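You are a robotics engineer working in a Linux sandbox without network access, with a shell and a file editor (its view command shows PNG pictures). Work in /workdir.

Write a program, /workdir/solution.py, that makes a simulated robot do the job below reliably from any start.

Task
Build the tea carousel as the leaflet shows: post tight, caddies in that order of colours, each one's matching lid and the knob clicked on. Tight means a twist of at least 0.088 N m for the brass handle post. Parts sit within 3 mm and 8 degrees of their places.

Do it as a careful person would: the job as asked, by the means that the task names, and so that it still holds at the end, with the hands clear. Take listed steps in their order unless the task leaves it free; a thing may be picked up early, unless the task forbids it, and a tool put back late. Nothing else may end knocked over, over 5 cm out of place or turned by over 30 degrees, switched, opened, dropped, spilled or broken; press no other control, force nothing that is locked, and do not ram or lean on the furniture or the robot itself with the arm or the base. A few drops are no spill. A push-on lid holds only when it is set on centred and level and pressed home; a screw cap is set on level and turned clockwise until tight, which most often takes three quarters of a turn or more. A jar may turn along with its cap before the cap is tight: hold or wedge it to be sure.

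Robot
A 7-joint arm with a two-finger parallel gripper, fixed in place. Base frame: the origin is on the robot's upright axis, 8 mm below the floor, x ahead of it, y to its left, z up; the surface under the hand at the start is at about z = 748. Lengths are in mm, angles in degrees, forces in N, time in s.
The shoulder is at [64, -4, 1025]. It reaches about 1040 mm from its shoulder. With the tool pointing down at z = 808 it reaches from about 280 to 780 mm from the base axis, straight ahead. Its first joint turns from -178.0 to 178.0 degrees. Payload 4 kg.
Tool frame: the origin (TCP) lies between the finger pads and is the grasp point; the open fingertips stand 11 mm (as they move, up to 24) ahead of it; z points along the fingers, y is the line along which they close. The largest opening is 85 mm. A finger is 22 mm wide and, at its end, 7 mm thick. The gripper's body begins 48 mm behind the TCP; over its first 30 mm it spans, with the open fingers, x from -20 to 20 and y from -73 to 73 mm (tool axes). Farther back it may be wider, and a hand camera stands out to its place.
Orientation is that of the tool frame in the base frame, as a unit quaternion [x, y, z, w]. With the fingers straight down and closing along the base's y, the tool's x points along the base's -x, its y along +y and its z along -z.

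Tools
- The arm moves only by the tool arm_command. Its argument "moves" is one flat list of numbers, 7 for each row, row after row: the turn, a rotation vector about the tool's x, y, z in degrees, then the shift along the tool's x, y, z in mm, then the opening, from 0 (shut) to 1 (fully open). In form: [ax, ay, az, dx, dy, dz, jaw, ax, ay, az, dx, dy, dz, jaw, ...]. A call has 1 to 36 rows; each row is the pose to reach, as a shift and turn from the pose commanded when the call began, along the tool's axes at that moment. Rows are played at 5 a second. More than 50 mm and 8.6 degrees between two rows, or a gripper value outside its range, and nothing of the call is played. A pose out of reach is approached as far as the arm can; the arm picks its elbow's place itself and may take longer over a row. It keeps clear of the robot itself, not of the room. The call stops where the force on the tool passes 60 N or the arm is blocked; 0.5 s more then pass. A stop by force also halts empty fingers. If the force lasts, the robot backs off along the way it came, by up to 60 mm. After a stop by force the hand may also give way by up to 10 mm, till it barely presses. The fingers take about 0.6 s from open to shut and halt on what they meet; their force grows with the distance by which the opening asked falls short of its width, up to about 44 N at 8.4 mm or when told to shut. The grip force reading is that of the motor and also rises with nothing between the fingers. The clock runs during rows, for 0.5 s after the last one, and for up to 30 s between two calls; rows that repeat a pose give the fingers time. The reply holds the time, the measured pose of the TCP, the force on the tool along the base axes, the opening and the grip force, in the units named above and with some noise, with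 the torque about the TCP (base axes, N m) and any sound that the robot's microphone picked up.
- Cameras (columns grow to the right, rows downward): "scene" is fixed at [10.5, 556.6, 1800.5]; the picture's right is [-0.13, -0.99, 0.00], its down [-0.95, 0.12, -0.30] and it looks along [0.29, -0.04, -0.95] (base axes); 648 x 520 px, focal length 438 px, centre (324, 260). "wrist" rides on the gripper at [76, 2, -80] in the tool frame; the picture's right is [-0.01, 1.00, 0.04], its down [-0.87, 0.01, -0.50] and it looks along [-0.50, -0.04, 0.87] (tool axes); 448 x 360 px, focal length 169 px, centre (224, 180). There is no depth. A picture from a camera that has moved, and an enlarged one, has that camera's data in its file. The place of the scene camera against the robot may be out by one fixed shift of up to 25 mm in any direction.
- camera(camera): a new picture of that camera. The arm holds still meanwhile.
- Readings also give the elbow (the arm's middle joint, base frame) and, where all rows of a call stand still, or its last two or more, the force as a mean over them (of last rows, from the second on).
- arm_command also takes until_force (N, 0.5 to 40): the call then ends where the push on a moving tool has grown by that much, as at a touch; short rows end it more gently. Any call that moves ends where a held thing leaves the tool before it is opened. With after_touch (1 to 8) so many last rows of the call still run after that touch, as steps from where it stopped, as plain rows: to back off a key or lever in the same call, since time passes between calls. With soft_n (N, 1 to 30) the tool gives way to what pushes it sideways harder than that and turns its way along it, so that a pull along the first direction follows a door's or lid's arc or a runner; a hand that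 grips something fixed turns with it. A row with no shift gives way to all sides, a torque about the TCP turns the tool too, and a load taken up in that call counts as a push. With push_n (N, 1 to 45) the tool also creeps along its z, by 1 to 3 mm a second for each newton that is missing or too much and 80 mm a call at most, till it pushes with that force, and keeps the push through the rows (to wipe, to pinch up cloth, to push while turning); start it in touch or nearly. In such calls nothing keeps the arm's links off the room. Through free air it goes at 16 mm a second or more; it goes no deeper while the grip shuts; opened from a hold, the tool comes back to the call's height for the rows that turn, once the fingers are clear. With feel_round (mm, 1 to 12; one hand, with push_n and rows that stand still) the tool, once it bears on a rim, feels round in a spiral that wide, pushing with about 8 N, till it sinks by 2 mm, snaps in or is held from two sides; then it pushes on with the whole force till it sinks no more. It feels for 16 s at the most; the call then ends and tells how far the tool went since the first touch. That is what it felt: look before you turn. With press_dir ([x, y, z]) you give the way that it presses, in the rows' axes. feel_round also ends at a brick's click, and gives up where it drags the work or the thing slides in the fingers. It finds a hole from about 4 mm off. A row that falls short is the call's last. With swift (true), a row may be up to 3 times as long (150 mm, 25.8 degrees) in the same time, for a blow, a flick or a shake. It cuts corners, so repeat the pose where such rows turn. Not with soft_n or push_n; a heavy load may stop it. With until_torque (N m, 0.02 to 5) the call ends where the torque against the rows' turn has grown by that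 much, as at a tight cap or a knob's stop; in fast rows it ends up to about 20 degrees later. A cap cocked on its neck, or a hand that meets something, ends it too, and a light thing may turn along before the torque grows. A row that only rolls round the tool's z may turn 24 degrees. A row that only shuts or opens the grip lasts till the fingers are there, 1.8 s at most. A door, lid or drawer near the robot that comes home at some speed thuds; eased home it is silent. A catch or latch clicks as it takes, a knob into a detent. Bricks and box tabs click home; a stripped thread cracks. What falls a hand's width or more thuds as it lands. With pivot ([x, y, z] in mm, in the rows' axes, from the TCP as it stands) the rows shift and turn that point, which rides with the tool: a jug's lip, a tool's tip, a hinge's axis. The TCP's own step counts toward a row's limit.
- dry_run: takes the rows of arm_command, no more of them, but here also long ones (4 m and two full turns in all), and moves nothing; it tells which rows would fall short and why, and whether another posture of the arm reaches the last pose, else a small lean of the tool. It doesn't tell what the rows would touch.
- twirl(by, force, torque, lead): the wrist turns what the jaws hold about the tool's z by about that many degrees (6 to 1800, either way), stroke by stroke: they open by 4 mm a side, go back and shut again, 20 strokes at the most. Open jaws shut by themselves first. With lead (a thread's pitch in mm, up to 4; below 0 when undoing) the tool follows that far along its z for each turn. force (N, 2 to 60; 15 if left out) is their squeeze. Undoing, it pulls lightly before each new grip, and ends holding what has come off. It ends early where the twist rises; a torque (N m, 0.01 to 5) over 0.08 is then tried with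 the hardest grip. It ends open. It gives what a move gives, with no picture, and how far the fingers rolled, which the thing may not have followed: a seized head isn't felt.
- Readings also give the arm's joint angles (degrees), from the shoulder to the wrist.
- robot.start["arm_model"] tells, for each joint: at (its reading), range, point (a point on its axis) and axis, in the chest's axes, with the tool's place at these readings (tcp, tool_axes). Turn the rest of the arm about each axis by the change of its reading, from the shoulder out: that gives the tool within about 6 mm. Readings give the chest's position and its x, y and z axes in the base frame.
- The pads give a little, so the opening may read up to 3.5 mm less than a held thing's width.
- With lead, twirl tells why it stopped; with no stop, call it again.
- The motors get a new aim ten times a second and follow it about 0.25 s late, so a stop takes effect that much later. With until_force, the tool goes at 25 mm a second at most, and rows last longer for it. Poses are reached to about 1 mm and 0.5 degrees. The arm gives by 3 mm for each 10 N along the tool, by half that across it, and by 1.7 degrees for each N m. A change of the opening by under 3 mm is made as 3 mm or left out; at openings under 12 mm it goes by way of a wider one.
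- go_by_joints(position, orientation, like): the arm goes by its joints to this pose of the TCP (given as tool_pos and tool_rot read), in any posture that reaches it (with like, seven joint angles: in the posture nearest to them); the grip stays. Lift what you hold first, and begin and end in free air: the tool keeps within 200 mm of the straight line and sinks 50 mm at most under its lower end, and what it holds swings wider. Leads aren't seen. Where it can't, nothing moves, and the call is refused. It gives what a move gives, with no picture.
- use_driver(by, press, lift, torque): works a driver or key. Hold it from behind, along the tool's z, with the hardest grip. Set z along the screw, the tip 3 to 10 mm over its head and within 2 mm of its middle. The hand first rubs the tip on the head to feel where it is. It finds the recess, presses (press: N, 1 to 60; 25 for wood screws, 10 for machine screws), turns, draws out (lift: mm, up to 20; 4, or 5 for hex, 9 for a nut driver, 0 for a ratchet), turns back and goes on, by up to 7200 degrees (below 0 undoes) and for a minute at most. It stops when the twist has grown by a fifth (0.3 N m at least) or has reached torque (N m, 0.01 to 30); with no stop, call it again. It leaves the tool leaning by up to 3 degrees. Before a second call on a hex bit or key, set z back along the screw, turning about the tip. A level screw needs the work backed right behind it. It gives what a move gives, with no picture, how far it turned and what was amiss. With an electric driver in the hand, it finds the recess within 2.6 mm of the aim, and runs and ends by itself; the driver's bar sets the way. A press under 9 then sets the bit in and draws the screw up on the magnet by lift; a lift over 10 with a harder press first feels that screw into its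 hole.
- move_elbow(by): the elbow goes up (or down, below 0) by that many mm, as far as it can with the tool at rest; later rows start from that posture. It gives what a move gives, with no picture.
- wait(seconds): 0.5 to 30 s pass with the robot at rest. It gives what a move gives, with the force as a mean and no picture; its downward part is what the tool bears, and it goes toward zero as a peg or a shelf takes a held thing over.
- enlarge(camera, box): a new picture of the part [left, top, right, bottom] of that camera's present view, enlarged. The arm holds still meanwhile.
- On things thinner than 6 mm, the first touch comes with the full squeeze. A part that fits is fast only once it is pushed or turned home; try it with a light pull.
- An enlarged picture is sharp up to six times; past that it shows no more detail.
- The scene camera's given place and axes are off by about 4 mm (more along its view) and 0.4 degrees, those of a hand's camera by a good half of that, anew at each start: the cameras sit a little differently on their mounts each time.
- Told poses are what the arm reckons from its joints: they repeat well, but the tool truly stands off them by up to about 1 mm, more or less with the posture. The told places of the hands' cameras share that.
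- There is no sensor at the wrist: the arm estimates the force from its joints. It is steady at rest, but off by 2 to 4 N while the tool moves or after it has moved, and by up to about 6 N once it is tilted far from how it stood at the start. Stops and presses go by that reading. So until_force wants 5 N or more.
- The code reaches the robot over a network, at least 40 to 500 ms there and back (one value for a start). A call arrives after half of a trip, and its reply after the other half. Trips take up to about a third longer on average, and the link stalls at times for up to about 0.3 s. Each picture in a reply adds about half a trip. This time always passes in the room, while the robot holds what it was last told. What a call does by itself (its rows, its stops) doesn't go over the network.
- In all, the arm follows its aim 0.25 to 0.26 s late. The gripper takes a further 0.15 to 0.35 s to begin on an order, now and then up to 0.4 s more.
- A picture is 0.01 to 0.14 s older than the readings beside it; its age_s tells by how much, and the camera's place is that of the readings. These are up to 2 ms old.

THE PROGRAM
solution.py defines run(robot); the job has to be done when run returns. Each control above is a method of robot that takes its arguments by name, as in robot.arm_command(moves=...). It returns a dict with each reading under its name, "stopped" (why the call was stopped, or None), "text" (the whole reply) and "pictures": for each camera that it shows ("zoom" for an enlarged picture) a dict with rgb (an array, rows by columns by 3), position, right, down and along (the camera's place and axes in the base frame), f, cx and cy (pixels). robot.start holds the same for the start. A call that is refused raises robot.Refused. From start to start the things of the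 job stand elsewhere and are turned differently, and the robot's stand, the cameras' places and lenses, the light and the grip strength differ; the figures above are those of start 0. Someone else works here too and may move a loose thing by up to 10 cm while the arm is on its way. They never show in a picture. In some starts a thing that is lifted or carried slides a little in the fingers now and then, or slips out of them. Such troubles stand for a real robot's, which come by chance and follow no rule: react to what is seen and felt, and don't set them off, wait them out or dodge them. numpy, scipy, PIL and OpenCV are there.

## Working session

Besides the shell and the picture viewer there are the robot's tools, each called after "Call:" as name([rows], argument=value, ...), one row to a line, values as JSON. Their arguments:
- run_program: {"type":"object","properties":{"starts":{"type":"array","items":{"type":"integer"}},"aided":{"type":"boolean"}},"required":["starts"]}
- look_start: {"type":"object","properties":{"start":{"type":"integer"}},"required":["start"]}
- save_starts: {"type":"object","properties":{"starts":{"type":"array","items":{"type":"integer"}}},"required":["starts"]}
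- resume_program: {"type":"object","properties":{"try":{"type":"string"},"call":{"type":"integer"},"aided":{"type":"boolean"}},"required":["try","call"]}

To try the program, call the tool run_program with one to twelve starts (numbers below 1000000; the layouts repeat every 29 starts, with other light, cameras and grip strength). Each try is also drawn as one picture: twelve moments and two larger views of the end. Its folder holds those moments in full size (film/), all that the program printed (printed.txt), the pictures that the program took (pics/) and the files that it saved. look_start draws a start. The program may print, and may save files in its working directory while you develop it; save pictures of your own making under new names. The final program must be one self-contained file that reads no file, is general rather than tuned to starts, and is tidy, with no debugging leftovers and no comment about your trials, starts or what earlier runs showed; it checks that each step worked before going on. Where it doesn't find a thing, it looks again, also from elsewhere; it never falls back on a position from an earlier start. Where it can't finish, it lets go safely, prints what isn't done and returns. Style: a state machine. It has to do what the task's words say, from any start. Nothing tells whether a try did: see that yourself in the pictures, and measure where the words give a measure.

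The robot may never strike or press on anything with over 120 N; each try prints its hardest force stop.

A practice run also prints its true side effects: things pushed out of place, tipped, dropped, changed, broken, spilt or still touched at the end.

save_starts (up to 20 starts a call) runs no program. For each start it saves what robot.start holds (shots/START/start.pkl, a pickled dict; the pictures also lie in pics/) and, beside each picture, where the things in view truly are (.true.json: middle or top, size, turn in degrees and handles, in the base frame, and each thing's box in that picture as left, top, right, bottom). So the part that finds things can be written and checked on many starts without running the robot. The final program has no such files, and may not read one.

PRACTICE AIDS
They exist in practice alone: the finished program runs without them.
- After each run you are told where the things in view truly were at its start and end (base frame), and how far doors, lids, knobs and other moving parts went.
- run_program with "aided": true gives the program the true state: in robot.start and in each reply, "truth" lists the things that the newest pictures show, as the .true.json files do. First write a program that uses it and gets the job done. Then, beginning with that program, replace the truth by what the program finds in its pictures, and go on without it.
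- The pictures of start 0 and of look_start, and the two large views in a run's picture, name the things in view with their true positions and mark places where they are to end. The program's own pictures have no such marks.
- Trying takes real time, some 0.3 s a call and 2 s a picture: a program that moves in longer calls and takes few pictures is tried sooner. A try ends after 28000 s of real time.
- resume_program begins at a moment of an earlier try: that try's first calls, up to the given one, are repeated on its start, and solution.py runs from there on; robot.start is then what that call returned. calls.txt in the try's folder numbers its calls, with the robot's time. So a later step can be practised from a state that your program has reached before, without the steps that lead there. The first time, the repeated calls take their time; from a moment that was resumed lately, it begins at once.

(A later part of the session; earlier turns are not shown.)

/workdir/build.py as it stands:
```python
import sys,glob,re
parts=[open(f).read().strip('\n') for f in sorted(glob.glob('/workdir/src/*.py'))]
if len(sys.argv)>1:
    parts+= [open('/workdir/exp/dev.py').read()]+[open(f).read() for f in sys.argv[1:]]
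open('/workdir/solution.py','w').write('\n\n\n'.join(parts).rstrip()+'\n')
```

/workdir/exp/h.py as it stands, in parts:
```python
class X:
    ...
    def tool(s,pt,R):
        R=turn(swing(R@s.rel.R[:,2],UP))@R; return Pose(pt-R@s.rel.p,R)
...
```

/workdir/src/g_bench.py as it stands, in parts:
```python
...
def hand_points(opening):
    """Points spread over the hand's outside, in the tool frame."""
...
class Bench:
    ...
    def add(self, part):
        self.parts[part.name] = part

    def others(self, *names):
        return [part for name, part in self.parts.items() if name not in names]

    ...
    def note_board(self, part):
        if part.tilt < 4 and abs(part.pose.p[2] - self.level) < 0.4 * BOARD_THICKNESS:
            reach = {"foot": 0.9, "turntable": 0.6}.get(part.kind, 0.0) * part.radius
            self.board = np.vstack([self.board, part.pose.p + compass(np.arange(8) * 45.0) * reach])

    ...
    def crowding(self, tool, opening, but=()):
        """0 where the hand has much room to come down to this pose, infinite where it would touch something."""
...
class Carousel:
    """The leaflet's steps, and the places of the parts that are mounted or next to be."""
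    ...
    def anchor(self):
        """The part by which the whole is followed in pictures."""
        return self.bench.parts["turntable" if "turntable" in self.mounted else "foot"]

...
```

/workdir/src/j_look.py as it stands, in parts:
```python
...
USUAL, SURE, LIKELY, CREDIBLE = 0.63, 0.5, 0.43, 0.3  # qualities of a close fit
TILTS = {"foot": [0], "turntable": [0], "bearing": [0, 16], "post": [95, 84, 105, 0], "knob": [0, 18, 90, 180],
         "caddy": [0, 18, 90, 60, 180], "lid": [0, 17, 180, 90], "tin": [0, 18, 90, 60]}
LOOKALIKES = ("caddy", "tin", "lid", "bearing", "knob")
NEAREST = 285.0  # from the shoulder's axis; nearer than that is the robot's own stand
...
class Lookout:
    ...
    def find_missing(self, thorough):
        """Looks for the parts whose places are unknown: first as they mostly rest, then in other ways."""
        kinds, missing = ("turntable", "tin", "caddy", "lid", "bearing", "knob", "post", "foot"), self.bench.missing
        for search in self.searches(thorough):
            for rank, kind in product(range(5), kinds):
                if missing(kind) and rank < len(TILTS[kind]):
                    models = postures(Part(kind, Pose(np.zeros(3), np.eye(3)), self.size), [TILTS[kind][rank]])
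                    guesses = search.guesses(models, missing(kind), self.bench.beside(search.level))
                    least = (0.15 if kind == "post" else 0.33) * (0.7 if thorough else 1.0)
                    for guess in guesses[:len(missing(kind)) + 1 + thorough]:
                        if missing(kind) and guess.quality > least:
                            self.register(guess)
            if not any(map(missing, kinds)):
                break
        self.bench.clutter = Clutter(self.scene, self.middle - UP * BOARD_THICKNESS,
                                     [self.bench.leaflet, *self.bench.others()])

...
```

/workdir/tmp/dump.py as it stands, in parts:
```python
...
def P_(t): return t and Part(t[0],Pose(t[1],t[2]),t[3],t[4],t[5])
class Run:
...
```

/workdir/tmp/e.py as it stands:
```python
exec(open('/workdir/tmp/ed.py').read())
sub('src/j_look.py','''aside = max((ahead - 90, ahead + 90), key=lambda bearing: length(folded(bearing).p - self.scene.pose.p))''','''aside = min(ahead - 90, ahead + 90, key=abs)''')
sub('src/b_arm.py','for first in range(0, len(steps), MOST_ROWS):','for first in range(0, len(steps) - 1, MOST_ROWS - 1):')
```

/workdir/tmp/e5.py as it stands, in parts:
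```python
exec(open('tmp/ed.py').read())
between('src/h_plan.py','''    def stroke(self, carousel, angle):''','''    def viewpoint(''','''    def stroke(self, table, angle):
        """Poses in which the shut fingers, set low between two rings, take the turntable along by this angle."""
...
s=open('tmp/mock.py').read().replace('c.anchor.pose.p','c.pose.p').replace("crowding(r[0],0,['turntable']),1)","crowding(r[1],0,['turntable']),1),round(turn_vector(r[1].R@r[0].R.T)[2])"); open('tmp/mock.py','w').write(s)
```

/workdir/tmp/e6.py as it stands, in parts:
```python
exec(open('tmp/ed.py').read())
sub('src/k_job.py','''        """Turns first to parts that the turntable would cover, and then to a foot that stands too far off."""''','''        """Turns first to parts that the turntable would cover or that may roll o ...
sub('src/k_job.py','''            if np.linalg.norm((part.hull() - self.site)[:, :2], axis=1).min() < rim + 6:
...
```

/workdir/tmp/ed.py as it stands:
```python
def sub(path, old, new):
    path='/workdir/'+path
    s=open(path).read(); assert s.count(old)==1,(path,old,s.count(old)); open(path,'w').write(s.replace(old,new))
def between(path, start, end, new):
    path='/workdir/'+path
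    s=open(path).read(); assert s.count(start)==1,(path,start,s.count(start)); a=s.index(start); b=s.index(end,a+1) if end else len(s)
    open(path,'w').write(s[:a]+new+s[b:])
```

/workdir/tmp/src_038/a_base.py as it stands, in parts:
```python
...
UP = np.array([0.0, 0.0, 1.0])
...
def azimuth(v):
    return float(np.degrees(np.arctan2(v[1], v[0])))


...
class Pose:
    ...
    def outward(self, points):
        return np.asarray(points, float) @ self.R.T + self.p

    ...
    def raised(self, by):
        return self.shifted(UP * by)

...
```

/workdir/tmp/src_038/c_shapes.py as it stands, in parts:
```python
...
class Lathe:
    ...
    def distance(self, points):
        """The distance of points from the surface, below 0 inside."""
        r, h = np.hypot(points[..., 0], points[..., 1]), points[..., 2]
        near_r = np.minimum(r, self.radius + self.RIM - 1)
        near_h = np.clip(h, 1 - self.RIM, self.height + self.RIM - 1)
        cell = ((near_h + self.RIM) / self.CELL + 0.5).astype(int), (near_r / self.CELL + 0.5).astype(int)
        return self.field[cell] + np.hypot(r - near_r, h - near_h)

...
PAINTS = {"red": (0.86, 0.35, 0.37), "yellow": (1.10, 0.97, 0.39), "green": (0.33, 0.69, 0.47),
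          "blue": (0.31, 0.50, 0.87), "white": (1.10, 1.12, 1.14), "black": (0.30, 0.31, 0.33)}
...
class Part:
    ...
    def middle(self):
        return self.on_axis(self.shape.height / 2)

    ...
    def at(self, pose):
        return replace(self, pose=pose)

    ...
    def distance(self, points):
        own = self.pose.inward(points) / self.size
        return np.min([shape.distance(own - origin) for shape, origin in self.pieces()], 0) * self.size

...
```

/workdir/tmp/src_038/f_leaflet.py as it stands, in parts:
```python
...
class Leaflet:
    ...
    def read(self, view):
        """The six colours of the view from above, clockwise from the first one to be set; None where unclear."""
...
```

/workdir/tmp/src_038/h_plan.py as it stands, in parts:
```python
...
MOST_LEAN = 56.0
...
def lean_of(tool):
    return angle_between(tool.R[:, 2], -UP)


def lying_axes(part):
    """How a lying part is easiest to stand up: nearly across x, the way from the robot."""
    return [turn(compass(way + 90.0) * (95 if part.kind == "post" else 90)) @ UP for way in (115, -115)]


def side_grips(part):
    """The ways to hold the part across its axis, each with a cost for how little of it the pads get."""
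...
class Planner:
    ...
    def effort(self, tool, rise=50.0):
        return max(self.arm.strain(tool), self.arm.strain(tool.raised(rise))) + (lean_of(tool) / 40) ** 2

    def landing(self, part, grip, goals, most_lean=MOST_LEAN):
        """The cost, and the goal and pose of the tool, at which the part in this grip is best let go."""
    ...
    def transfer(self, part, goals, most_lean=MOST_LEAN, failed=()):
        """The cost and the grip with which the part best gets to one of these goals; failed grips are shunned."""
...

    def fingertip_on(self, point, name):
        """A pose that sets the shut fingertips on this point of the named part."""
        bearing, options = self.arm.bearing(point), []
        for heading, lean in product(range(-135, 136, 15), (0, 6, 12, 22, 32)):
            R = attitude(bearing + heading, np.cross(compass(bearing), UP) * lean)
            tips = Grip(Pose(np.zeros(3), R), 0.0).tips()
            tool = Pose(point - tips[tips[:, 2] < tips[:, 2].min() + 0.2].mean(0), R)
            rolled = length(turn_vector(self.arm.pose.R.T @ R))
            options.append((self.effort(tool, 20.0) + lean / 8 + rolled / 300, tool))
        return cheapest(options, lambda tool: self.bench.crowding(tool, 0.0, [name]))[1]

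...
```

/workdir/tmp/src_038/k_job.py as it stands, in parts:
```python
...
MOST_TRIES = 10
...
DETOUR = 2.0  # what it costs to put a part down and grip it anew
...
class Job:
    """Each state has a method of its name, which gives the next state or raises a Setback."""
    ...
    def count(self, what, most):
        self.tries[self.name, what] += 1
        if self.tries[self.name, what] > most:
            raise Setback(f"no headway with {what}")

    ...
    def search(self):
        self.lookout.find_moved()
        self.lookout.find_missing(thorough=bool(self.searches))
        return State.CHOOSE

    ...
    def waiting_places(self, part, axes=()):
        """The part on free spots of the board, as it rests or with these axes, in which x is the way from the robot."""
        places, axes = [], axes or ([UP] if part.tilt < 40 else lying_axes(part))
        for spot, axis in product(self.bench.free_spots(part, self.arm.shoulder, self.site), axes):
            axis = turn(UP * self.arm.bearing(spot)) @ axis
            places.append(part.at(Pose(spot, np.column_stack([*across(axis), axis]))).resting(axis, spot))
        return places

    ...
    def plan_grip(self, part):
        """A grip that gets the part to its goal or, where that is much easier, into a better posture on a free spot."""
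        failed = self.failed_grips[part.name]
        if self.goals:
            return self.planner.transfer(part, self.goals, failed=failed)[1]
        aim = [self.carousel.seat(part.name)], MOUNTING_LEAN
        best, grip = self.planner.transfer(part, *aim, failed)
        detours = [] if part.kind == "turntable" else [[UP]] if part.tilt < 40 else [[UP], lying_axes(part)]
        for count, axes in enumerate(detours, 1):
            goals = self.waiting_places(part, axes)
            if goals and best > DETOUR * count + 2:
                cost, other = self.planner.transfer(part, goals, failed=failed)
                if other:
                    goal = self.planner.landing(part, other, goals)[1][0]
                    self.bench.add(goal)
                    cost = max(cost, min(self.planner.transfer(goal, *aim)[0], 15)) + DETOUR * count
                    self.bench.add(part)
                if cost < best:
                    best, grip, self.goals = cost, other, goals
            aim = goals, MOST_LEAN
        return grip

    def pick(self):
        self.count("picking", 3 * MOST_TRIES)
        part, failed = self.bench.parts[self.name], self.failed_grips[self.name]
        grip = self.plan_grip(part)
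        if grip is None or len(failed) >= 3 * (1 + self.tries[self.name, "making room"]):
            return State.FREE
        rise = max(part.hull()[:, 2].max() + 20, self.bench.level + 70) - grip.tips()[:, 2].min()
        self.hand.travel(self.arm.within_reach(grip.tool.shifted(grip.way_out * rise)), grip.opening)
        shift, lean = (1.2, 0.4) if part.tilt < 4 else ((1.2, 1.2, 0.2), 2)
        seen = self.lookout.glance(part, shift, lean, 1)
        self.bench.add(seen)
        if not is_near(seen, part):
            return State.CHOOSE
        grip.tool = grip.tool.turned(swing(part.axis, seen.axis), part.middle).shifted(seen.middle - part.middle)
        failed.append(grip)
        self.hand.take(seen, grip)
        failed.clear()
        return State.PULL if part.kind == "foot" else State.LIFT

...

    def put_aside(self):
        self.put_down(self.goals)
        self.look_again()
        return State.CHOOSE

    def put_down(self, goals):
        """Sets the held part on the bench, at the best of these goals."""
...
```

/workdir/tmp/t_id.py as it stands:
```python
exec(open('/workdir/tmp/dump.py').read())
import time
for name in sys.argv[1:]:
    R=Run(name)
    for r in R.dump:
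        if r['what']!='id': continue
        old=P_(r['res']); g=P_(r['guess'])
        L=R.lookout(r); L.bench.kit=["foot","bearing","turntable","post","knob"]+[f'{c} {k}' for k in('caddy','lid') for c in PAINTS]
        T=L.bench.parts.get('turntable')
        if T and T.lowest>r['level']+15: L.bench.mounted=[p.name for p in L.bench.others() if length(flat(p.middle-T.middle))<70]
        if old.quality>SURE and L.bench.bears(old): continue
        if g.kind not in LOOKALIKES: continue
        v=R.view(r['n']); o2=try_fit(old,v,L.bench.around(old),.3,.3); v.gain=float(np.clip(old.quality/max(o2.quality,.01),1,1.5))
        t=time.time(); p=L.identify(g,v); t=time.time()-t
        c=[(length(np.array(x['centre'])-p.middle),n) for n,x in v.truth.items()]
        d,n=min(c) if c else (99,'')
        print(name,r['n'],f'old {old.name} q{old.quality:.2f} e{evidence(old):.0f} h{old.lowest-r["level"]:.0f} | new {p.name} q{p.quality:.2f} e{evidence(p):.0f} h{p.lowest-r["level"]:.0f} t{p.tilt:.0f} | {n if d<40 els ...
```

```bash
cd /workdir; for r in runs/039_start*; do [ -f $r/log.txt ] || continue; python3 - $r <<'E'
import sys,re,collections
L=open(sys.argv[1]+'/log.txt').read().splitlines()
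snd=collections.Counter(); fm=0; state=''
for l in L:
    if l.startswith('# STATE'): state=l.split()[2]
    for m in re.findall(r"heard: ([^']*)'",l): snd[state+':'+re.sub(r'[\d.]+','',m)[:28]]+=1
    m=re.search(r" F \[([^\]]*)\]",l)
    if m: fm=max(fm,sum(float(v)**2 for v in m.group(1).split(','))**.5)
print(sys.argv[1][-2:],'Fmax',round(fm),dict(snd),'EXC' if any('EXC' in l for l in L) else '')
E
done; grep -n -E "STATE PRESS|heard" runs/039_start48/log.txt | sed -E "s/ M \[.*q \[[^]]*\]//; s/\{[^}]*\}//" | cut -c1-170 | tail -18
```

```text
17 Fmax 36 {'PRESS:snap': 7} 
45 Fmax 22 {'PRESS:snap': 7} 
46 Fmax 39 {'PRESS:snap': 7} 
47 Fmax 19 {'PRESS:snap': 7} 
48 Fmax 29 {'PRESS:snap': 7} 
49 Fmax 25 {'PRESS:snap': 7} 
51 Fmax 9 {'MOUNT:snap': 1, 'PRESS:snap': 6} 
52 Fmax 27 {'PRESS:snap': 7} 
53 Fmax 40 {'PRESS:snap': 7} 
346:# STATE PRESS knob n 249 t 562.1 real 1011
357:260 arm_c  t 579.4 p [368.4, 503.5, 947.6] F [-3.89, -8.1, 27.11] ['heard: snap']
657:# STATE PRESS red lid n 445 t 982.8 real 1698
662:450 arm_c  t 993.3 p [394.1, 449.1, 877.9] F [0.1, -1.4, -0.3] ['heard: snap', "stopped in row 4: the force on the tool changed by as much as was asked; the commanded
725:# STATE PRESS yellow lid n 490 t 1074.5 real 1877
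734:499 arm_c  t 1091.9 p [305.1, 508.6, 875.5] F [-3.79, -2.46, 14.76] ['heard: snap']
774:# STATE PRESS blue lid n 523 t 1142.1 real 1999
777:526 arm_c  t 1150.3 p [343.4, 558.2, 876.9] F [0.01, -1.64, 5.47] ['heard: snap', "stopped in row 13: the force on the tool changed by as much as was asked; the comma
836:# STATE PRESS black lid n 562 t 1226.4 real 2170
839:565 arm_c  t 1234.9 p [428.7, 513.0, 876.9] F [-0.3, -0.3, -0.9] ['heard: snap', "stopped in row 12: the force on the tool changed by as much as was asked; the comman
878:# STATE PRESS white lid n 588 t 1283.8 real 2270
882:592 arm_c  t 1293.8 p [406.8, 456.3, 876.9] F [0.5, -1.1, -0.6] ['heard: snap', "stopped in row 5: the force on the tool changed by as much as was asked; the commande
945:# STATE PRESS green lid n 630 t 1372.1 real 2431
948:633 arm_c  t 1379.8 p [395.9, 451.4, 877.9] F [-0.3, -1.9, -0.5] ['heard: snap', "stopped in row 12: the force on the tool changed by as much as was asked; the comman
```

```bash
cd /workdir && for r in runs/039_start*; do [ -f $r/log.txt ] || continue; echo "$r ids: $(grep -c '^# id' $r/log.txt) searches: $(grep -c 'STATE SEARCH' $r/log.txt) $(grep 'END real' $r/log.txt)"; grep '^# id' $r/log.txt | grep -E 'q0\.(3|4)' | grep -v -E 'post|turntable' | cut -c1-150; done
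```

```text
runs/039_start17 ids: 22 searches: 1 # END real 2714
runs/039_start45 ids: 23 searches: 1 # END real 2862
runs/039_start46 ids: 22 searches: 1 # END real 3016
runs/039_start47 ids: 32 searches: 1 # END real 3465
# id 59 g0.43 t18 -> white caddy [561.4, 592.5, 815.8] t153.1 q0.42 e34 d 7.0 | black tea caddy [5.6, 1.3, 2.0] t44
# id 67 g0.47 t90 -> black caddy [565.3, 621.8, 805.8] t127.7 q0.33 e41 d 9.7 | black tea caddy [0.8, 0.5, 0.7] t44
runs/039_start48 ids: 21 searches: 1 # END real 2472
# id 62 g0.55 t15 -> black caddy [143.1, 419.0, 749.6] t14.8 q0.49 e170 d 1.0 | black tea caddy [-0.8, 0.4, 0.0] t15
runs/039_start49 ids: 20 searches: 1 # END real 3089
runs/039_start51 ids: 23 searches: 2 # END real 2827
runs/039_start52 ids: 33 searches: 1 # END real 3288
runs/039_start53 ids: 24 searches: 1 # END real 3016
```

```bash
cd /workdir && grep '^# id' runs/039_start47/log.txt | cut -c1-160 | sed -n 10,32p; echo; grep '^# id' runs/039_start52/log.txt | cut -c1-160 | grep -v -E 'q0\.(6|7).*t0\.?[0-9]*$' | sed -n 1,24p
```

```text
# id 46 g1.03 t0 -> blue lid [342.1, 366.6, 756.9] t0.4 q0.74 e179 d 2.7 | blue caddy lid [-0.8, -0.4, -0.1] t0
# id 48 g1.01 t0 -> red lid [360.9, 696.4, 757.6] t0.3 q0.75 e187 d 3.5 | red caddy lid [-0.1, 0.4, 0.7] t0
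# id 50 g0.94 t0 -> bearing [65.4, 663.1, 757.6] t0.4 q0.72 e164 d 3.2 | steel bearing [0.4, 1.1, 0.8] t0
# id 52 g0.78 t0 -> knob [223.8, 488.4, 757.1] t0.2 q0.75 e141 d 3.0 | wooden knob [-0.2, -0.6, 0.3] t0
# id 54 g0.43 t95 -> post [322.9, 405.6, 772.1] t94.9 q0.66 e151 d 1.5 | brass handle post [-0.1, 0.8, -0.4] t95
# id 56 g0.66 t95 -> post [322.7, 405.5, 773.0] t95.1 q0.63 e141 d 0.8 | brass handle post [-0.2, 0.7, 0.4] t95
# id 59 g0.43 t18 -> white caddy [561.4, 592.5, 815.8] t153.1 q0.42 e34 d 7.0 | black tea caddy [5.6, 1.3, 2.0] t44
# id 61 g0.42 t153 -> black caddy [521.4, 585.4, 770.4] t55.7 q0.26 e3 d 11.9 | black tea caddy [-5.8, -2.4, 1.9] t44
# id 63 g0.52 t90 -> blue caddy [639.5, 382.9, 770.4] t90.5 q0.66 e216 d 8.3 | blue tea caddy [1.5, -0.8, -0.9] t90
# id 65 g0.66 t91 -> blue caddy [638.3, 384.2, 770.9] t90.1 q0.65 e295 d 1.9 | blue tea caddy [0.3, 0.4, -0.1] t90
# id 67 g0.47 t90 -> black caddy [565.3, 621.8, 805.8] t127.7 q0.33 e41 d 9.7 | black tea caddy [0.8, 0.5, 0.7] t44
# id 69 g0.33 t128 -> black caddy [532.4, 588.8, 763.7] t44.3 q0.67 e289 d 0.9 | black tea caddy [0.9, -0.0, -0.0] t44
# id 96 g0.71 t90 -> blue caddy [171.7, 593.6, 779.3] t90.6 q0.72 e249 d 0.8 | blue tea caddy [-1.1, -0.6, -1.1] t90
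# id 98 g0.72 t91 -> blue caddy [172.4, 593.7, 780.1] t89.8 q0.68 e230 d 1.4 | blue tea caddy [-0.5, -0.4, 0.2] t90
# id 149 g0.62 t95 -> post [115.2, 692.0, 772.0] t94.5 q0.69 e164 d 1.7 | brass handle post [-0.6, -0.0, -0.2] t95
# id 151 g0.69 t94 -> post [115.8, 692.1, 772.7] t95.3 q0.71 e183 d 0.6 | brass handle post [0.0, 0.1, -0.1] t95
# id 166 g0.64 t0 -> post [78.6, 674.3, 757.2] t0.3 q0.79 e226 d 0.4 | brass handle post [-0.2, 1.2, -0.2] t0
# id 375 g0.77 t90 -> black caddy [106.5, 681.6, 779.7] t89.4 q0.58 e241 d 1.9 | black tea caddy [-0.0, 1.0, 0.1] t90
# id 377 g0.58 t89 -> black caddy [106.4, 680.9, 779.7] t89.9 q0.73 e302 d 0.7 | black tea caddy [-0.2, 0.4, -0.2] t90
# id 392 g0.59 t0 -> black caddy [78.0, 668.7, 758.1] t0.4 q0.78 e374 d 0.6 | black tea caddy [-0.1, 0.5, 1.3] t0
# id 466 g0.73 t0 -> blue caddy [118.3, 628.8, 758.3] t0.4 q0.75 e354 d 0.7 | blue tea caddy [-0.5, 1.6, 1.5] t0
# id 594 g0.75 t0 -> red lid [338.6, 726.9, 757.5] t0.2 q0.75 e183 d 18.0 | red caddy lid [0.6, -0.1, 0.6] t0
# id 609 g0.74 t0 -> red lid [486.6, 324.1, 756.8] t0.1 q0.75 e186 d 1.1 | red caddy lid [-0.4, 0.2, -0.2] t0

# id 48 g0.86 t0 -> black lid [545.2, 302.7, 747.0] t0.1 q0.66 e153 d 6.8 | nothing
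# id 51 g0.73 t0 -> red lid [478.8, 537.8, 753.9] t17.2 q0.72 e177 d 0.9 | red caddy lid [-0.5, 0.3, 0.1] t17
# id 53 g0.72 t17 -> red lid [478.3, 537.4, 754.1] t17.0 q0.78 e179 d 0.6 | red caddy lid [-1.0, -0.1, 0.3] t17
# id 56 g0.79 t0 -> bearing [-78.7, 771.0, 752.8] t12.5 q0.71 e160 d 3.4 | steel bearing [-0.2, -0.3, -0.4] t12
# id 58 g0.71 t12 -> bearing [-78.0, 770.5, 753.2] t12.3 q0.74 e171 d 0.9 | steel bearing [0.4, -0.9, -0.0] t12
# id 62 g0.34 t95 -> post [-32.3, 649.6, 768.7] t93.1 q0.55 e113 d 1.6 | brass handle post [-0.3, -0.2, -0.4] t93
# id 64 g0.55 t93 -> post [-32.2, 648.7, 767.9] t93.0 q0.53 e105 d 1.1 | brass handle post [-0.1, -1.1, -1.2] t93
# id 66 g0.53 t18 -> white caddy [309.2, 737.3, 769.2] t91.1 q0.59 e180 d 21.8 | white tea caddy [0.1, -0.5, -0.4] t90
# id 68 g0.59 t91 -> white caddy [308.7, 737.2, 769.2] t89.5 q0.57 e184 d 0.9 | white tea caddy [-0.4, -0.7, 0.4] t90
# id 148 g0.65 t95 -> post [353.9, 414.6, 770.7] t95.1 q0.49 e88 d 6.0 | brass handle post [-0.6, 0.1, -0.8] t95
# id 150 g0.49 t95 -> post [353.3, 413.6, 770.5] t95.0 q0.58 e123 d 1.1 | brass handle post [-1.2, -0.8, -0.9] t95
# id 163 g0.55 t95 -> post [354.7, 422.2, 770.8] t96.3 q0.58 e134 d 1.3 | brass handle post [0.9, -0.7, -1.5] t95
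# id 165 g0.58 t96 -> post [353.3, 422.0, 770.9] t94.8 q0.62 e117 d 1.9 | brass handle post [-0.6, -0.8, -0.4] t95
# id 179 g0.64 t95 -> post [354.7, 421.8, 771.0] t95.2 q0.46 e78 d 1.3 | brass handle post [-1.1, 0.3, -0.5] t95
# id 181 g0.46 t95 -> post [354.5, 421.2, 770.4] t95.0 q0.57 e120 d 0.8 | brass handle post [-1.4, -0.2, -1.0] t95
# id 195 g0.63 t95 -> post [354.9, 425.7, 769.9] t94.3 q0.43 e69 d 2.1 | brass handle post [-1.1, 0.2, -1.0] t95
# id 197 g0.43 t94 -> post [354.7, 424.9, 769.9] t94.4 q0.61 e136 d 0.9 | brass handle post [-1.3, -0.7, -1.1] t95
# id 458 g0.55 t90 -> white caddy [279.1, 394.5, 777.3] t89.2 q0.54 e209 d 0.5 | white tea caddy [-0.3, -0.2, -0.3] t90
# id 460 g0.54 t89 -> white caddy [278.1, 393.5, 777.3] t87.9 q0.59 e212 d 1.3 | white tea caddy [-1.3, -0.6, 0.4] t90
```

```bash
cd /workdir && export OMP_NUM_THREADS=1 && python3 tmp/dump.py 039_start47 3 $(grep '^# id' runs/039_start47/log.txt | grep 'black tea caddy' | awk '{print $3}' | head -6)
```

```text
(no output)
```

View /workdir/tmp/a.png

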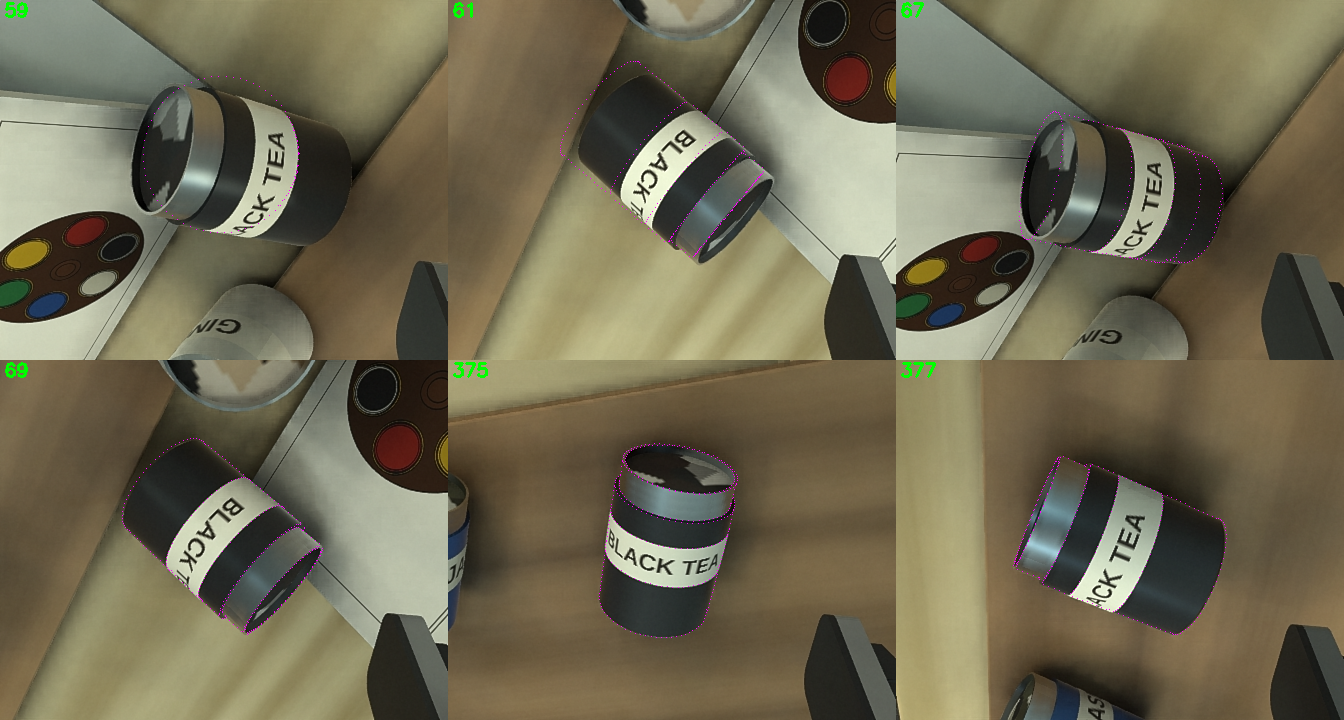

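```bash
cd /workdir && python3 - <<'E'
exec(open('tmp/ed.py').read())
between('src/j_look.py','TILTS = {','LOOKALIKES = (','''TILTS = {"foot": [0], "turntable": [0], "bearing": [0, 16, 42], "post": [95, 84, 105, 0], "knob": [0, 18, 90, 180, 42],
         "caddy": [0, 18, 90, 42, 65, 180], "lid": [0, 17, 180, 90, 42], "tin": [0, 18, 90, 42, 65]}
''')
sub('src/j_look.py','product(range(5), kinds)','product(range(len(TILTS["caddy"])), kinds)')
E
export OMP_NUM_THREADS=1; python3 tmp/t_id.py 039_start47 039_start48; grep '^#' runs/039_start52/log.txt | awk '/STATE PICK post/{f=1} f{print} /STATE SCREW/{exit}' | cut -c1-175 | grep -v 'STATE \(CHOOSE\|LIFT\)' | sed 's/brass handle //' | head -60
```

```text
039_start47 59 old white caddy q0.42 e0 h-9 | new black caddy q0.61 e259 h-12 t44 | black tea caddy 0 | 6s
039_start47 61 old black caddy q0.26 e0 h-8 | new black caddy q0.67 e291 h-12 t44 | black tea caddy 1 | 6s
039_start47 67 old black caddy q0.33 e0 h-9 | new black caddy q0.60 e250 h-12 t44 | black tea caddy 0 | 6s
039_start48 62 old black caddy q0.49 e0 h-12 | new black caddy q0.49 e172 h-12 t15 | black tea caddy 1 | 6s
# STATE PICK post n 133 t 340.6 real 581
# plan inf None
# plan inf None
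# plan 1.3 ((np.float64(97.5), 2), 4, 33)
# plan 10.2 ((np.float64(52.5), 9), 45, 33)
# refit 135 post [-32.0, 649.6, 769.2] t93.2 q0.53 e105 d [0.4, 0.3, -0.0] | post [0.1, -0.3, -0.1] t93
# refit 140 post [-31.8, 649.1, 794.1] t93.0 q0.65 e145 d [0.2, -0.9, -0.6] | post [0.3, -0.6, 0.0] t93
# STATE PUT_ASIDE post n 140 t 362.0 real 606
# id 148 g0.65 t95 -> post [353.9, 414.6, 770.7] t95.1 q0.49 e88 d 6.0 | post [-0.6, 0.1, -0.8] t95
# id 150 g0.49 t95 -> post [353.3, 413.6, 770.5] t95.0 q0.58 e123 d 1.1 | post [-1.2, -0.8, -0.9] t95
# STATE PICK post n 150 t 393.2 real 650
# plan inf None
# plan 13.4 ((np.float64(52.5), 9), 45, 33)
# plan 0.9 ((np.float64(0.0), 0), 0, 33)
# plan 1.3 ((np.float64(-97.5), 2), 2, 33)
# plan 10.2 ((np.float64(52.5), 9), 45, 33)
# refit 152 post [354.5, 414.1, 771.7] t94.7 q0.55 e118 d [0.6, 0.0, -0.5] | post [-0.1, -0.4, 0.4] t95
# refit 156 post [355.3, 414.1, 795.8] t95.2 q0.55 e87 d [0.5, -0.1, -0.6] | post [-0.2, -0.4, -0.8] t95
# STATE PUT_ASIDE post n 156 t 415.9 real 677
# id 163 g0.55 t95 -> post [354.7, 422.2, 770.8] t96.3 q0.58 e134 d 1.3 | post [0.9, -0.7, -1.5] t95
# id 165 g0.58 t96 -> post [353.3, 422.0, 770.9] t94.8 q0.62 e117 d 1.9 | post [-0.6, -0.8, -0.4] t95
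# STATE PICK post n 165 t 437.0 real 705
# plan inf None
# plan inf None
# plan 1.3 ((np.float64(97.5), 2), 2, 33)
# plan 10.2 ((np.float64(52.5), 9), 45, 33)
# refit 167 post [352.9, 423.1, 771.8] t95.3 q0.51 e98 d [-0.4, 0.7, -0.4] | post [-0.9, 0.2, 0.2] t95
# refit 172 post [352.6, 423.2, 795.7] t94.7 q0.64 e139 d [-0.4, 0.4, -1.1] | post [-1.3, 0.2, -0.6] t95
# STATE PUT_ASIDE post n 172 t 458.4 real 731
# id 179 g0.64 t95 -> post [354.7, 421.8, 771.0] t95.2 q0.46 e78 d 1.3 | post [-1.1, 0.3, -0.5] t95
# id 181 g0.46 t95 -> post [354.5, 421.2, 770.4] t95.0 q0.57 e120 d 0.8 | post [-1.4, -0.2, -1.0] t95
# STATE PICK post n 181 t 484.0 real 767
# plan inf None
# plan inf None
# plan 1.3 ((np.float64(97.5), 2), 2, 33)
# plan 10.2 ((np.float64(52.5), 9), 45, 33)
# refit 183 post [354.7, 421.6, 771.4] t95.1 q0.52 e101 d [-0.0, 0.1, -0.1] | post [-1.1, 0.1, -0.1] t95
# refit 188 post [354.6, 421.9, 796.1] t95.0 q0.63 e138 d [-0.3, 1.1, -0.2] | post [-1.2, 0.1, -0.4] t95
# STATE PUT_ASIDE post n 188 t 504.3 real 793
# id 195 g0.63 t95 -> post [354.9, 425.7, 769.9] t94.3 q0.43 e69 d 2.1 | post [-1.1, 0.2, -1.0] t95
# id 197 g0.43 t94 -> post [354.7, 424.9, 769.9] t94.4 q0.61 e136 d 0.9 | post [-1.3, -0.7, -1.1] t95
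# STATE PICK post n 197 t 530.1 real 826
# plan inf None
# plan 11.6 ((np.float64(52.5), 9), 44, 27)
# plan 0.9 ((np.float64(0.0), 0), 0, 33)
# plan 1.3 ((np.float64(97.5), 2), 3, 33)
# plan 10.2 ((np.float64(52.5), 9), 45, 33)
# refit 199 post [355.3, 425.7, 771.8] t95.7 q0.60 e109 d [0.3, 0.6, 0.7] | post [-0.6, -0.1, -0.1] t95
# refit 204 post [355.4, 426.2, 795.2] t95.0 q0.55 e83 d [0.2, 0.2, -1.2] | post [-0.5, -0.6, -0.3] t95
# STATE PUT_ASIDE post n 204 t 553.1 real 854
# id 211 g0.55 t0 -> post [314.9, 426.5, 755.5] t0.4 q0.67 e177 d 1.6 | post [-0.1, 0.7, -1.3] t0
# STATE PICK post n 211 t 575.3 real 883
# plan 0.9 ((np.float64(0.0), 0), 0, 33)
# refit 213 post [314.9, 425.4, 756.4] t0.0 q0.73 e195 d [-0.0, -1.1, 0.9] | post [-0.1, -0.6, -0.4] t0
# refit 218 post [315.0, 424.8, 781.2] t0.2 q0.70 e153 d [-0.0, -0.3, -0.6] | post [-0.9, -1.3, -0.5] t0
# STATE MOUNT post n 218 t 593.3 real 901
# refit 220 post [267.6, 578.9, 859.3] t0.1 q0.62 e126 d [-0.0, 0.1, 0.1] | post [-0.5, -1.1, -0.4] t0
# refit 220 turntable [267.2, 578.4, 783.6] t0.0 q0.58 e558 d [-0.2, -0.3, 0.2] | wooden turntable [-0.8, -0.6, 0.2] t0
# STATE CHECK post n 228 t 614.5 real 932
# follow 230 turntable [267.3, 579.0, 783.6] t0.0 q0.55 e1092 d [-0.1, 0.2, 0.2] spin -0.0 | wooden turntable [-0.7, -1.0, 0.2] t0
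```

```bash
cd /workdir && head -22 tmp/mock.py | cut -c1-260; grep -l "" runs/03[679]_start*/log.txt runs/026_start*/log.txt | while read f; do echo "$f $(grep 'STATE PUT_ASIDE' $f | sed -E 's/# STATE PUT_ASIDE (.*) n .*/\1/' | sort | uniq -c | awk '$1>2' | tr -s ' \n' ' ')"; done | awk 'NF>1'
```

```text
# planner/state-machine dry test: perfect arm, perfect eyes
exec(open('/workdir/tmp/data.py').read())
import time; MOST_TRIES=2
class Ref(Exception): pass
class Robot:
    Refused=Ref
    def __init__(s,i):
        s.start=pickle.load(open(f'/workdir/shots/{i}/start.pkl','rb')); s.pose=Pose(np.array(s.start['tool_pos']),Rotation.from_quat(s.start['tool_rot']).as_matrix()); s.w=85; s.t=0; s.job=None; s.bad=0; s.want=0
    def camera(s,camera): return s.start
    def arm_command(s,moves,**k):
        m=np.reshape(moves,(-1,7)); assert len(m)<=36; last=Pose(np.zeros(3),np.eye(3))
        for r in m:
            p=Pose(r[3:6],turn(r[:3])); tv=turn_vector(last.R.T@p.R)
            if length(p.p-last.p)>50 or length(tv)>(24 if length(tv[:2])<1e-6 else 8.6): print('  !row too long',length(p.p-last.p),length(tv))
            last=p; q=s.job.arm.joints(s.pose@p)
            if q is None or not (q[3]<143 and 5<q[5]<116 and abs(q[4])<150 and abs(q[6])<170): s.bad+=1; s.why=q
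        s.pose=s.pose@last; s.w=max(m[-1,6]*85,s.want if m[-1,6]==0 else 0); s.t+=len(m)*.2+.9
        q=s.job.arm.joints(s.pose)
        return {'stopped':None,'text':'','tool_pos':s.pose.p,'tool_rot':Rotation.from_matrix(s.pose.R).as_quat(),'gripper_width':s.w,'force':[0,0,0],'moment':[0,0,0],'joint angles':q if q is not None else np.zeros(7)}
co=Hand.close_on
def close_on(s,grip,name): s.arm.robot.want=grip.width; co(s,grip,name)
Hand.close_on=close_on
runs/036_start95/log.txt  3 post 
runs/037_start117/log.txt  3 post 
runs/039_start52/log.txt  5 post 
runs/026_start73/log.txt  11 post 
```

```bash
cd /workdir && cat > tmp/t_loop.py <<'E'
exec(open('/workdir/tmp/dump.py').read())
class Robot:
    def __init__(s): s.start=pickle.load(open('/workdir/shots/0/start.pkl','rb'))
    def camera(s,camera): return s.start
def job(name,n):
    R=Run(name); J=Job(Robot()); recs=[r for r in R.dump if r['n']<=n]; r=recs[-1]
    J.bench.level=r['level']; J.carousel=Carousel(J.bench,list(PAINTS))
    for x in recs:
        for t in x['bench']: J.bench.note_board(P_(t))
    for t in r['bench']: J.bench.add(P_(t))
    J.bench.add(P_(r['res'])); J.bench.mounted+=['bearing','turntable']; J.site=J.carousel.anchor.pose.p; J.name='post'
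    return J
if __name__=='__main__':
  for name,ns in (('039_start52',(150,165,181,197)),):
    for n in ns:
        J=job(name,n); p=J.bench.parts['post']; goals=J.waiting_places(p,[UP]); ly=J.waiting_places(p,lying_axes(p))
        print(n,'mid',p.middle.round(1),'az',round(azimuth(p.axis)),'low',round(p.lowest-J.bench.level,1),'stand',round(J.planner.transfer(p,goals)[0],1))
        print('   lying goals',[(g.middle[:2].round().tolist(),round(azimuth(g.axis))) for g in ly[:4]])
        rows=[]
        for c,g in side_grips(p):
            e=J.planner.effort(g.tool)
            if e<np.inf and lean_of(g.tool)>30 and abs(g.tool.R[2,1])<.1:
                l=J.planner.landing(p,g,goals)[0]
                if l<np.inf:
                    pts=g.tool.outward(hand_points(round(g.width+7)))
                    near=min((round(float(o.distance(pts).min()),1),o.name) for o in J.bench.others('post'))
                    rows.append((g.family[0].height,float(g.family[1]),g.family[2],round(c,1),round(e,1),round(l,1),round(J.bench.crowding(g.tool,g.width+7),1),near))
        for r in rows[:8]: print('    ',*r)
E
export OMP_NUM_THREADS=1; python3 tmp/t_loop.py; for r in 026_start73 036_start95 037_start117; do echo $r; grep '^#' runs/$r/log.txt | awk '/STATE PICK post/{f=1} f{print} /STATE SCREW/{exit}' | grep -E 'plan|PUT_ASIDE|SETB|^# refit' | sed -E 's/# plan ([a-z0-9.]*) .*/\1/; s/# STATE PUT_ASIDE.*/\n/; s/# refit [0-9]* post (\[[^]]*\] t[0-9]*).*/\1/' | cut -c1-60 | tr '\n' ' ' | sed 's/   */\n/g' | head -12; echo; done
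```

```text
150 mid [314.8 420.2 767.1] az 170 low -2.7 stand 15.8
   lying goals [([155.0, 715.0], -163), ([155.0, 715.0], -33), ([315.0, 427.0], 174), ([315.0, 427.0], -56)]
     52 -52.5 13 0.7 1.1 1.9 inf (-10.5, 'green caddy')
     52 -45.0 12 0.7 1.6 1.3 inf (-15.7, 'green caddy')
     52 45.0 12 0.7 2.7 1.4 inf (-15.7, 'green caddy')
     52 52.5 13 0.7 2.0 1.9 inf (-10.5, 'green caddy')
     48 -52.5 6 0.7 1.1 1.8 inf (-12.8, 'green caddy')
     48 -45.0 6 0.7 1.6 1.3 inf (-15.9, 'green caddy')
     48 45.0 6 0.7 2.7 1.3 inf (-15.9, 'green caddy')
     48 52.5 6 0.7 2.0 1.9 inf (-12.8, 'green caddy')
165 mid [314.4 426.2 767.6] az 174 low -2.2 stand 11.9
   lying goals [([155.0, 715.0], -163), ([155.0, 715.0], -33), ([315.0, 427.0], 174), ([315.0, 427.0], -56)]
     52 -52.5 13 0.7 1.1 1.9 inf (-8.6, 'green caddy')
     52 -45.0 12 0.7 1.6 1.3 inf (-13.2, 'green caddy')
     52 52.5 13 0.7 2.0 1.9 inf (-8.6, 'green caddy')
     48 -52.5 6 0.7 1.1 1.8 inf (-10.1, 'green caddy')
     48 -45.0 6 0.7 1.6 1.3 inf (-15.2, 'green caddy')
     48 52.5 6 0.7 2.0 1.9 inf (-10.1, 'green caddy')
     36 -52.5 6 0.7 1.1 2.2 inf (-3.9, 'green caddy')
     36 -45.0 6 0.7 1.6 1.4 inf (-9.3, 'green caddy')
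181 mid [315.6 425.8 767. ] az 173 low -2.8 stand inf
   lying goals [([155.0, 715.0], -163), ([155.0, 715.0], -33), ([315.0, 427.0], 174), ([315.0, 427.0], -56)]
     52 -52.5 13 0.7 1.1 1.9 inf (-9.3, 'green caddy')
     52 -45.0 12 0.7 1.6 1.3 inf (-12.3, 'green caddy')
     52 52.5 13 0.7 2.0 1.9 inf (-9.3, 'green caddy')
     48 -52.5 6 0.7 1.1 1.8 inf (-9.6, 'green caddy')
     48 -45.0 6 0.7 1.6 1.3 inf (-14.5, 'green caddy')
     48 52.5 6 0.7 2.0 1.9 inf (-9.6, 'green caddy')
     36 -52.5 6 0.7 1.1 2.2 inf (-3.6, 'green caddy')
     36 -45.0 6 0.7 1.6 1.4 inf (-8.6, 'green caddy')
197 mid [315.7 428.3 766.9] az 175 low -3.1 stand inf
   lying goals [([155.0, 715.0], -163), ([155.0, 715.0], -33), ([315.0, 427.0], 174), ([315.0, 427.0], -56)]
     52 -52.5 13 0.7 1.1 1.9 inf (-8.6, 'green caddy')
     52 -45.0 12 0.7 1.5 1.3 inf (-11.8, 'green caddy')
     52 52.5 13 0.7 1.9 1.9 inf (-8.6, 'green caddy')
     48 -52.5 6 0.7 1.1 1.8 inf (-9.1, 'green caddy')
     48 -45.0 6 0.7 1.5 1.3 inf (-13.0, 'green caddy')
     48 52.5 6 0.7 1.9 1.9 inf (-9.1, 'green caddy')
     36 -52.5 6 0.7 1.1 2.2 inf (-1.8, 'green caddy')
     36 -45.0 6 0.7 1.5 1.4 inf (-7.6, 'green caddy')
026_start73
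1.2 [158.4, 501.1, 766.4] t95 [157.9, 500.8, 790.8] t95
1.6 # refit 121 foot [286.7, 665.8, 751.9] t0.2 q0.69 e413 d [0. 4.8 3.1 4.5 # refit 130 bearing [22.6, 713.0, 750.1] t0.2 q0.71 e157 d [ # refit 135 bearing [22.5, 712.6, 774.9] t0.4 q0.64 e115 d [ # refit 137 bearing [279.4, 643.1, 861.8] t0.3 q0.67 e122 d
# refit 137 foot [278.8, 642.2, 752.1] t0.2 q0.79 e177 d [-0 # refit 148 bearing [278.7, 642.6, 771.3] t0.1 q0.67 e130 d
3.3 # refit 150 turntable [150.8, 804.9, 749.8] t0.1 q0.62 e911
# SETBACK LIFT turntable stopped in row 4: the arm was block 3.3 # refit 177 turntable [149.7, 798.1, 749.8] t0.0 q0.60 e868
# SETBACK LIFT turntable stopped in row 4: the arm was block 3.3 # refit 203 turntable [150.0, 796.8, 749.5] t0.1 q0.60 e878
# SETBACK LIFT turntable the arm fell short of its aim 3.3 # refit 230 turntable [150.6, 802.3, 749.7] t0.1 q0.62 e943
# SETBACK LIFT turntable stopped in row 4: the arm was block 3.3 # refit 257 turntable [149.5, 796.2, 749.9] t0.0 q0.61 e915
# refit 263 turntable [150.0, 796.2, 773.7] t0.4 q0.64 e793
# refit 266 turntable [278.2, 642.7, 863.0] t0.4 q0.61 e728
# refit 276 turntable [279.1, 642.3, 780.2] t0.0 q0.63 e1444 inf inf 1.4 10.6 [463.1, 544.8, 766.5] t95 [463.5, 544.2, 791.2] t94
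inf inf 1.5 10.6 [475.6, 548.4, 766.5] t95 [475.9, 548.3, 790.2] t94

036_start95
3.0 [317.0, 482.5, 764.3] t95 3.6 [317.6, 482.4, 764.2] t95 [318.1, 482.5, 788.1] t94
3.7 # refit 157 bearing [124.2, 698.5, 749.6] t0.2 q0.69 e154 d
# refit 162 bearing [124.3, 698.3, 774.6] t0.1 q0.69 e126 d
# refit 165 bearing [404.7, 527.5, 855.1] t0.4 q0.64 e112 d
# refit 165 foot [404.6, 527.8, 751.1] t0.0 q0.56 e163 d [-0 # refit 176 bearing [405.1, 528.3, 768.7] t0.1 q0.57 e97 d [ 2.6 # refit 178 turntable [282.7, 732.1, 749.3] t0.1 q0.57 e940
# refit 183 turntable [282.5, 731.6, 774.1] t0.1 q0.62 e838
# refit 185 turntable [405.7, 528.4, 855.7] t0.3 q0.58 e754
# refit 195 turntable [404.9, 526.9, 777.3] t0.0 q0.59 e1298 inf inf 1.1 4.3 [545.5, 396.9, 763.7] t94 [544.9, 396.9, 788.3] t94
inf 4.3 0.9 1.1 4.3 [310.2, 653.3, 766.1] t96 [310.3, 653.1, 789.3] t95
0.9 [266.7, 646.3, 748.5] t0 [266.9, 646.3, 773.4] t0 [404.3, 527.4, 854.5] t0 # refit 236 turntable [404.5, 527.6, 777.2] t0.0 q0.56 e531
[404.2, 529.2, 826.0] t0 
037_start117
1.3 [351.0, 431.3, 762.8] t83 [350.5, 430.8, 787.2] t83
4.3 2.2 4.2 # refit 123 bearing [431.6, 580.7, 748.4] t0.1 q0.71 e158 d
# refit 128 bearing [432.1, 580.7, 773.0] t0.2 q0.67 e120 d
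# refit 131 bearing [557.1, 206.1, 867.6] t0.3 q0.73 e140 d
# refit 131 foot [557.5, 206.2, 759.0] t0.0 q0.61 e176 d [0. # refit 142 bearing [557.9, 205.7, 778.0] t0.2 q0.67 e126 d
1.9 # refit 144 turntable [622.7, 418.6, 757.0] t0.1 q0.69 e1336 # refit 149 turntable [622.4, 418.8, 781.6] t0.1 q0.72 e1118 # refit 151 turntable [556.9, 205.5, 867.2] t0.3 q0.67 e989
# refit 162 turntable [558.1, 205.4, 786.6] t0.1 q0.66 e1514 inf inf 1.6 4.1 [632.5, 59.2, 772.9] t95 [633.3, 59.9, 797.3] t94
inf 4.1 0.9 1.1 4.1 [622.4, 359.7, 772.5] t94 [622.3, 359.6, 796.6] t94
0.9 [589.4, 389.6, 756.7] t0 [588.8, 390.1, 781.4] t0 [558.0, 205.6, 867.3] t0 # refit 203 turntable [557.9, 205.5, 786.5] t0.1 q0.62 e590
[557.3, 205.3, 836.8] t0 
```

```bash
cd /workdir && python3 - <<'E'
exec(open('tmp/ed.py').read())
sub('src/h_plan.py','''    def fingertip_on(self, point, name):''','''    def stopover(self, part, goals, aim, failed):
        """The cost, grip and goals with which the part is best put down, so that it then gets on to the aim."""
        ways = [(np.inf, None, [])]
        while goals:
            cost, grip = self.transfer(part, goals, failed=failed)
            if grip is None:
                break
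            goal = self.landing(part, grip, goals)[1][0]
            self.bench.add(goal)
            onward = min(self.transfer(goal, *aim)[0], 15)
            self.bench.add(part)
            ways.append((max(cost, onward), grip, goals))
            goals = [other for other in goals if other is not goal] if onward > max(cost, 6) else []
        return min(ways, key=lambda way: way[0])

    def fingertip_on(self, point, name):''')
between('src/k_job.py','''            if goals and best > DETOUR * count + 2:''','''            aim = goals, MOST_LEAN''','''            if best > DETOUR * count + 2:
                cost, other, useful = self.planner.stopover(part, goals, aim, failed)
                if cost + DETOUR * count < best:
                    best, grip, self.goals = cost + DETOUR * count, other, useful
''')
sub('src/k_job.py','''        if grip is None or len(failed) >= 3 * (1 + self.tries[self.name, "making room"]):''','''        in_vain = max(len(failed), self.tries[self.name, "putting aside"] - 1 if self.goals else 0)
        if grip is None or in_vain >= 3 * (1 + self.tries[self.name, "making room"]):''')
sub('src/k_job.py','''    def put_aside(self):
        self.put_down(self.goals)
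''','''    def put_aside(self):
        self.count("putting aside", 2 * MOST_TRIES)
        self.put_down(self.goals)
''')
E
cat > tmp/t_loop2.py <<'E'
__name__='x'
exec(open('/workdir/tmp/t_loop.py').read())
import time,re
def picks(name):
    return [int(re.search(r' n (\d+)',l).group(1)) for l in open(f'runs/{name}/log.txt') if 'STATE PICK post' in l]
for name,ns in (('039_start52',(150,181)),('026_start73',picks('026_start73')[2:5]),('036_start95',picks('036_start95')[3:4])):
    for n in ns:
        J=job(name,n); out=[]
        for step in range(4):
            p=J.bench.parts['post']; J.goals=[]; t=time.time(); g=J.plan_grip(p); t=time.time()-t
            if g is None: out.append('none'); break
            if not J.goals: out.append('mount'); break
            goal=J.planner.landing(p,g,J.goals)[1][0]; J.bench.add(goal.at(goal.pose.raised(-2.5)))
            out.append(f'{goal.middle[:2].round().tolist()} t{goal.tilt:.0f} az{azimuth(goal.axis):.0f} ({t:.0f}s)')
        print(name,n,' -> '.join(out),flush=True)
E
export OMP_NUM_THREADS=1; python3 tmp/t_loop2.py
```

```text
039_start52 150 [315.0, 427.0] t95 az-56 (11s) -> [155.0, 715.0] t0 az0 (12s) -> mount
039_start52 181 [315.0, 427.0] t95 az-56 (10s) -> [155.0, 715.0] t0 az0 (12s) -> mount
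026_start73 292 [183.0, 514.0] t95 az-38 (18s) -> [63.0, 746.0] t0 az0 (19s) -> mount
026_start73 308 [183.0, 514.0] t95 az-38 (18s) -> [63.0, 746.0] t0 az0 (19s) -> mount
026_start73 324 [183.0, 514.0] t95 az-38 (16s) -> [63.0, 746.0] t0 az0 (19s) -> mount
036_start95 211 [269.0, 647.0] t0 az0 (5s) -> mount
```

```bash
cd /workdir && export OMP_NUM_THREADS=1; (timeout 540 python3 tmp/mock.py 0 3 7 > tmp/m1.txt 2>&1 &); timeout 540 python3 tmp/mock.py 8 11 15 > tmp/m2.txt 2>&1; sleep 20; grep -h -E "built|Not done|Setback|Error|too long" tmp/m1.txt tmp/m2.txt | cut -c1-160; python3 build.py && python3 tmp/lint.py; awk 'length>120' solution.py | wc -l; grep -n -i -E "truth|open\(|pickle|debug|trial|start [0-9]" solution.py | cut -c1-140; cp solution.py tmp/final_b.py
```

```text
The carousel is built.
The carousel is built.
The carousel is built.
The carousel is built.
The carousel is built.
The carousel is built.
undefined run {'setback'}
2442 lines
0
2001:        trials = []
2007:            trials.append(carousel.anchor)
2010:        best = max(trials, key=lambda trial: trial.quality)
```

```bash
cd /workdir && sed -i 's/        trials = \[\]/        fits = []/; s/trials.append(carousel.anchor)/fits.append(carousel.anchor)/; s/best = max(trials, key=lambda trial: trial.quality)/best = max(fits, key=lambda found: found.quality)/' src/j_look.py && python3 build.py && python3 tmp/lint.py; grep -c -i trial solution.py; cp solution.py tmp/final_b.py; tail -5 solution.py; head -30 solution.py
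```

```text
undefined run {'setback'}
2442 lines
0
        return State.END


def run(robot):
    Job(robot).run()
"""Builds the tea carousel: a state machine that looks, grips, sets and checks part by part.

Lengths are in mm, angles in degrees, forces in N; places are in the robot's base frame.
"""
from collections import Counter, defaultdict
from copy import copy
from dataclasses import dataclass, replace
from enum import Enum, auto
from functools import lru_cache, reduce
from itertools import product, takewhile

import cv2
import numpy as np
from scipy import ndimage
from scipy.optimize import least_squares, linear_sum_assignment
from scipy.spatial.transform import Rotation

UP = np.array([0.0, 0.0, 1.0])


class Setback(Exception):
    """A step did not work out; the state machine may look again and repeat it."""


# ---------------------------------------------------------------- geometry

def unit(v):
    v = np.asarray(v, float)
    return v / np.maximum(np.linalg.norm(v, axis=-1, keepdims=True), 1e-12)
```

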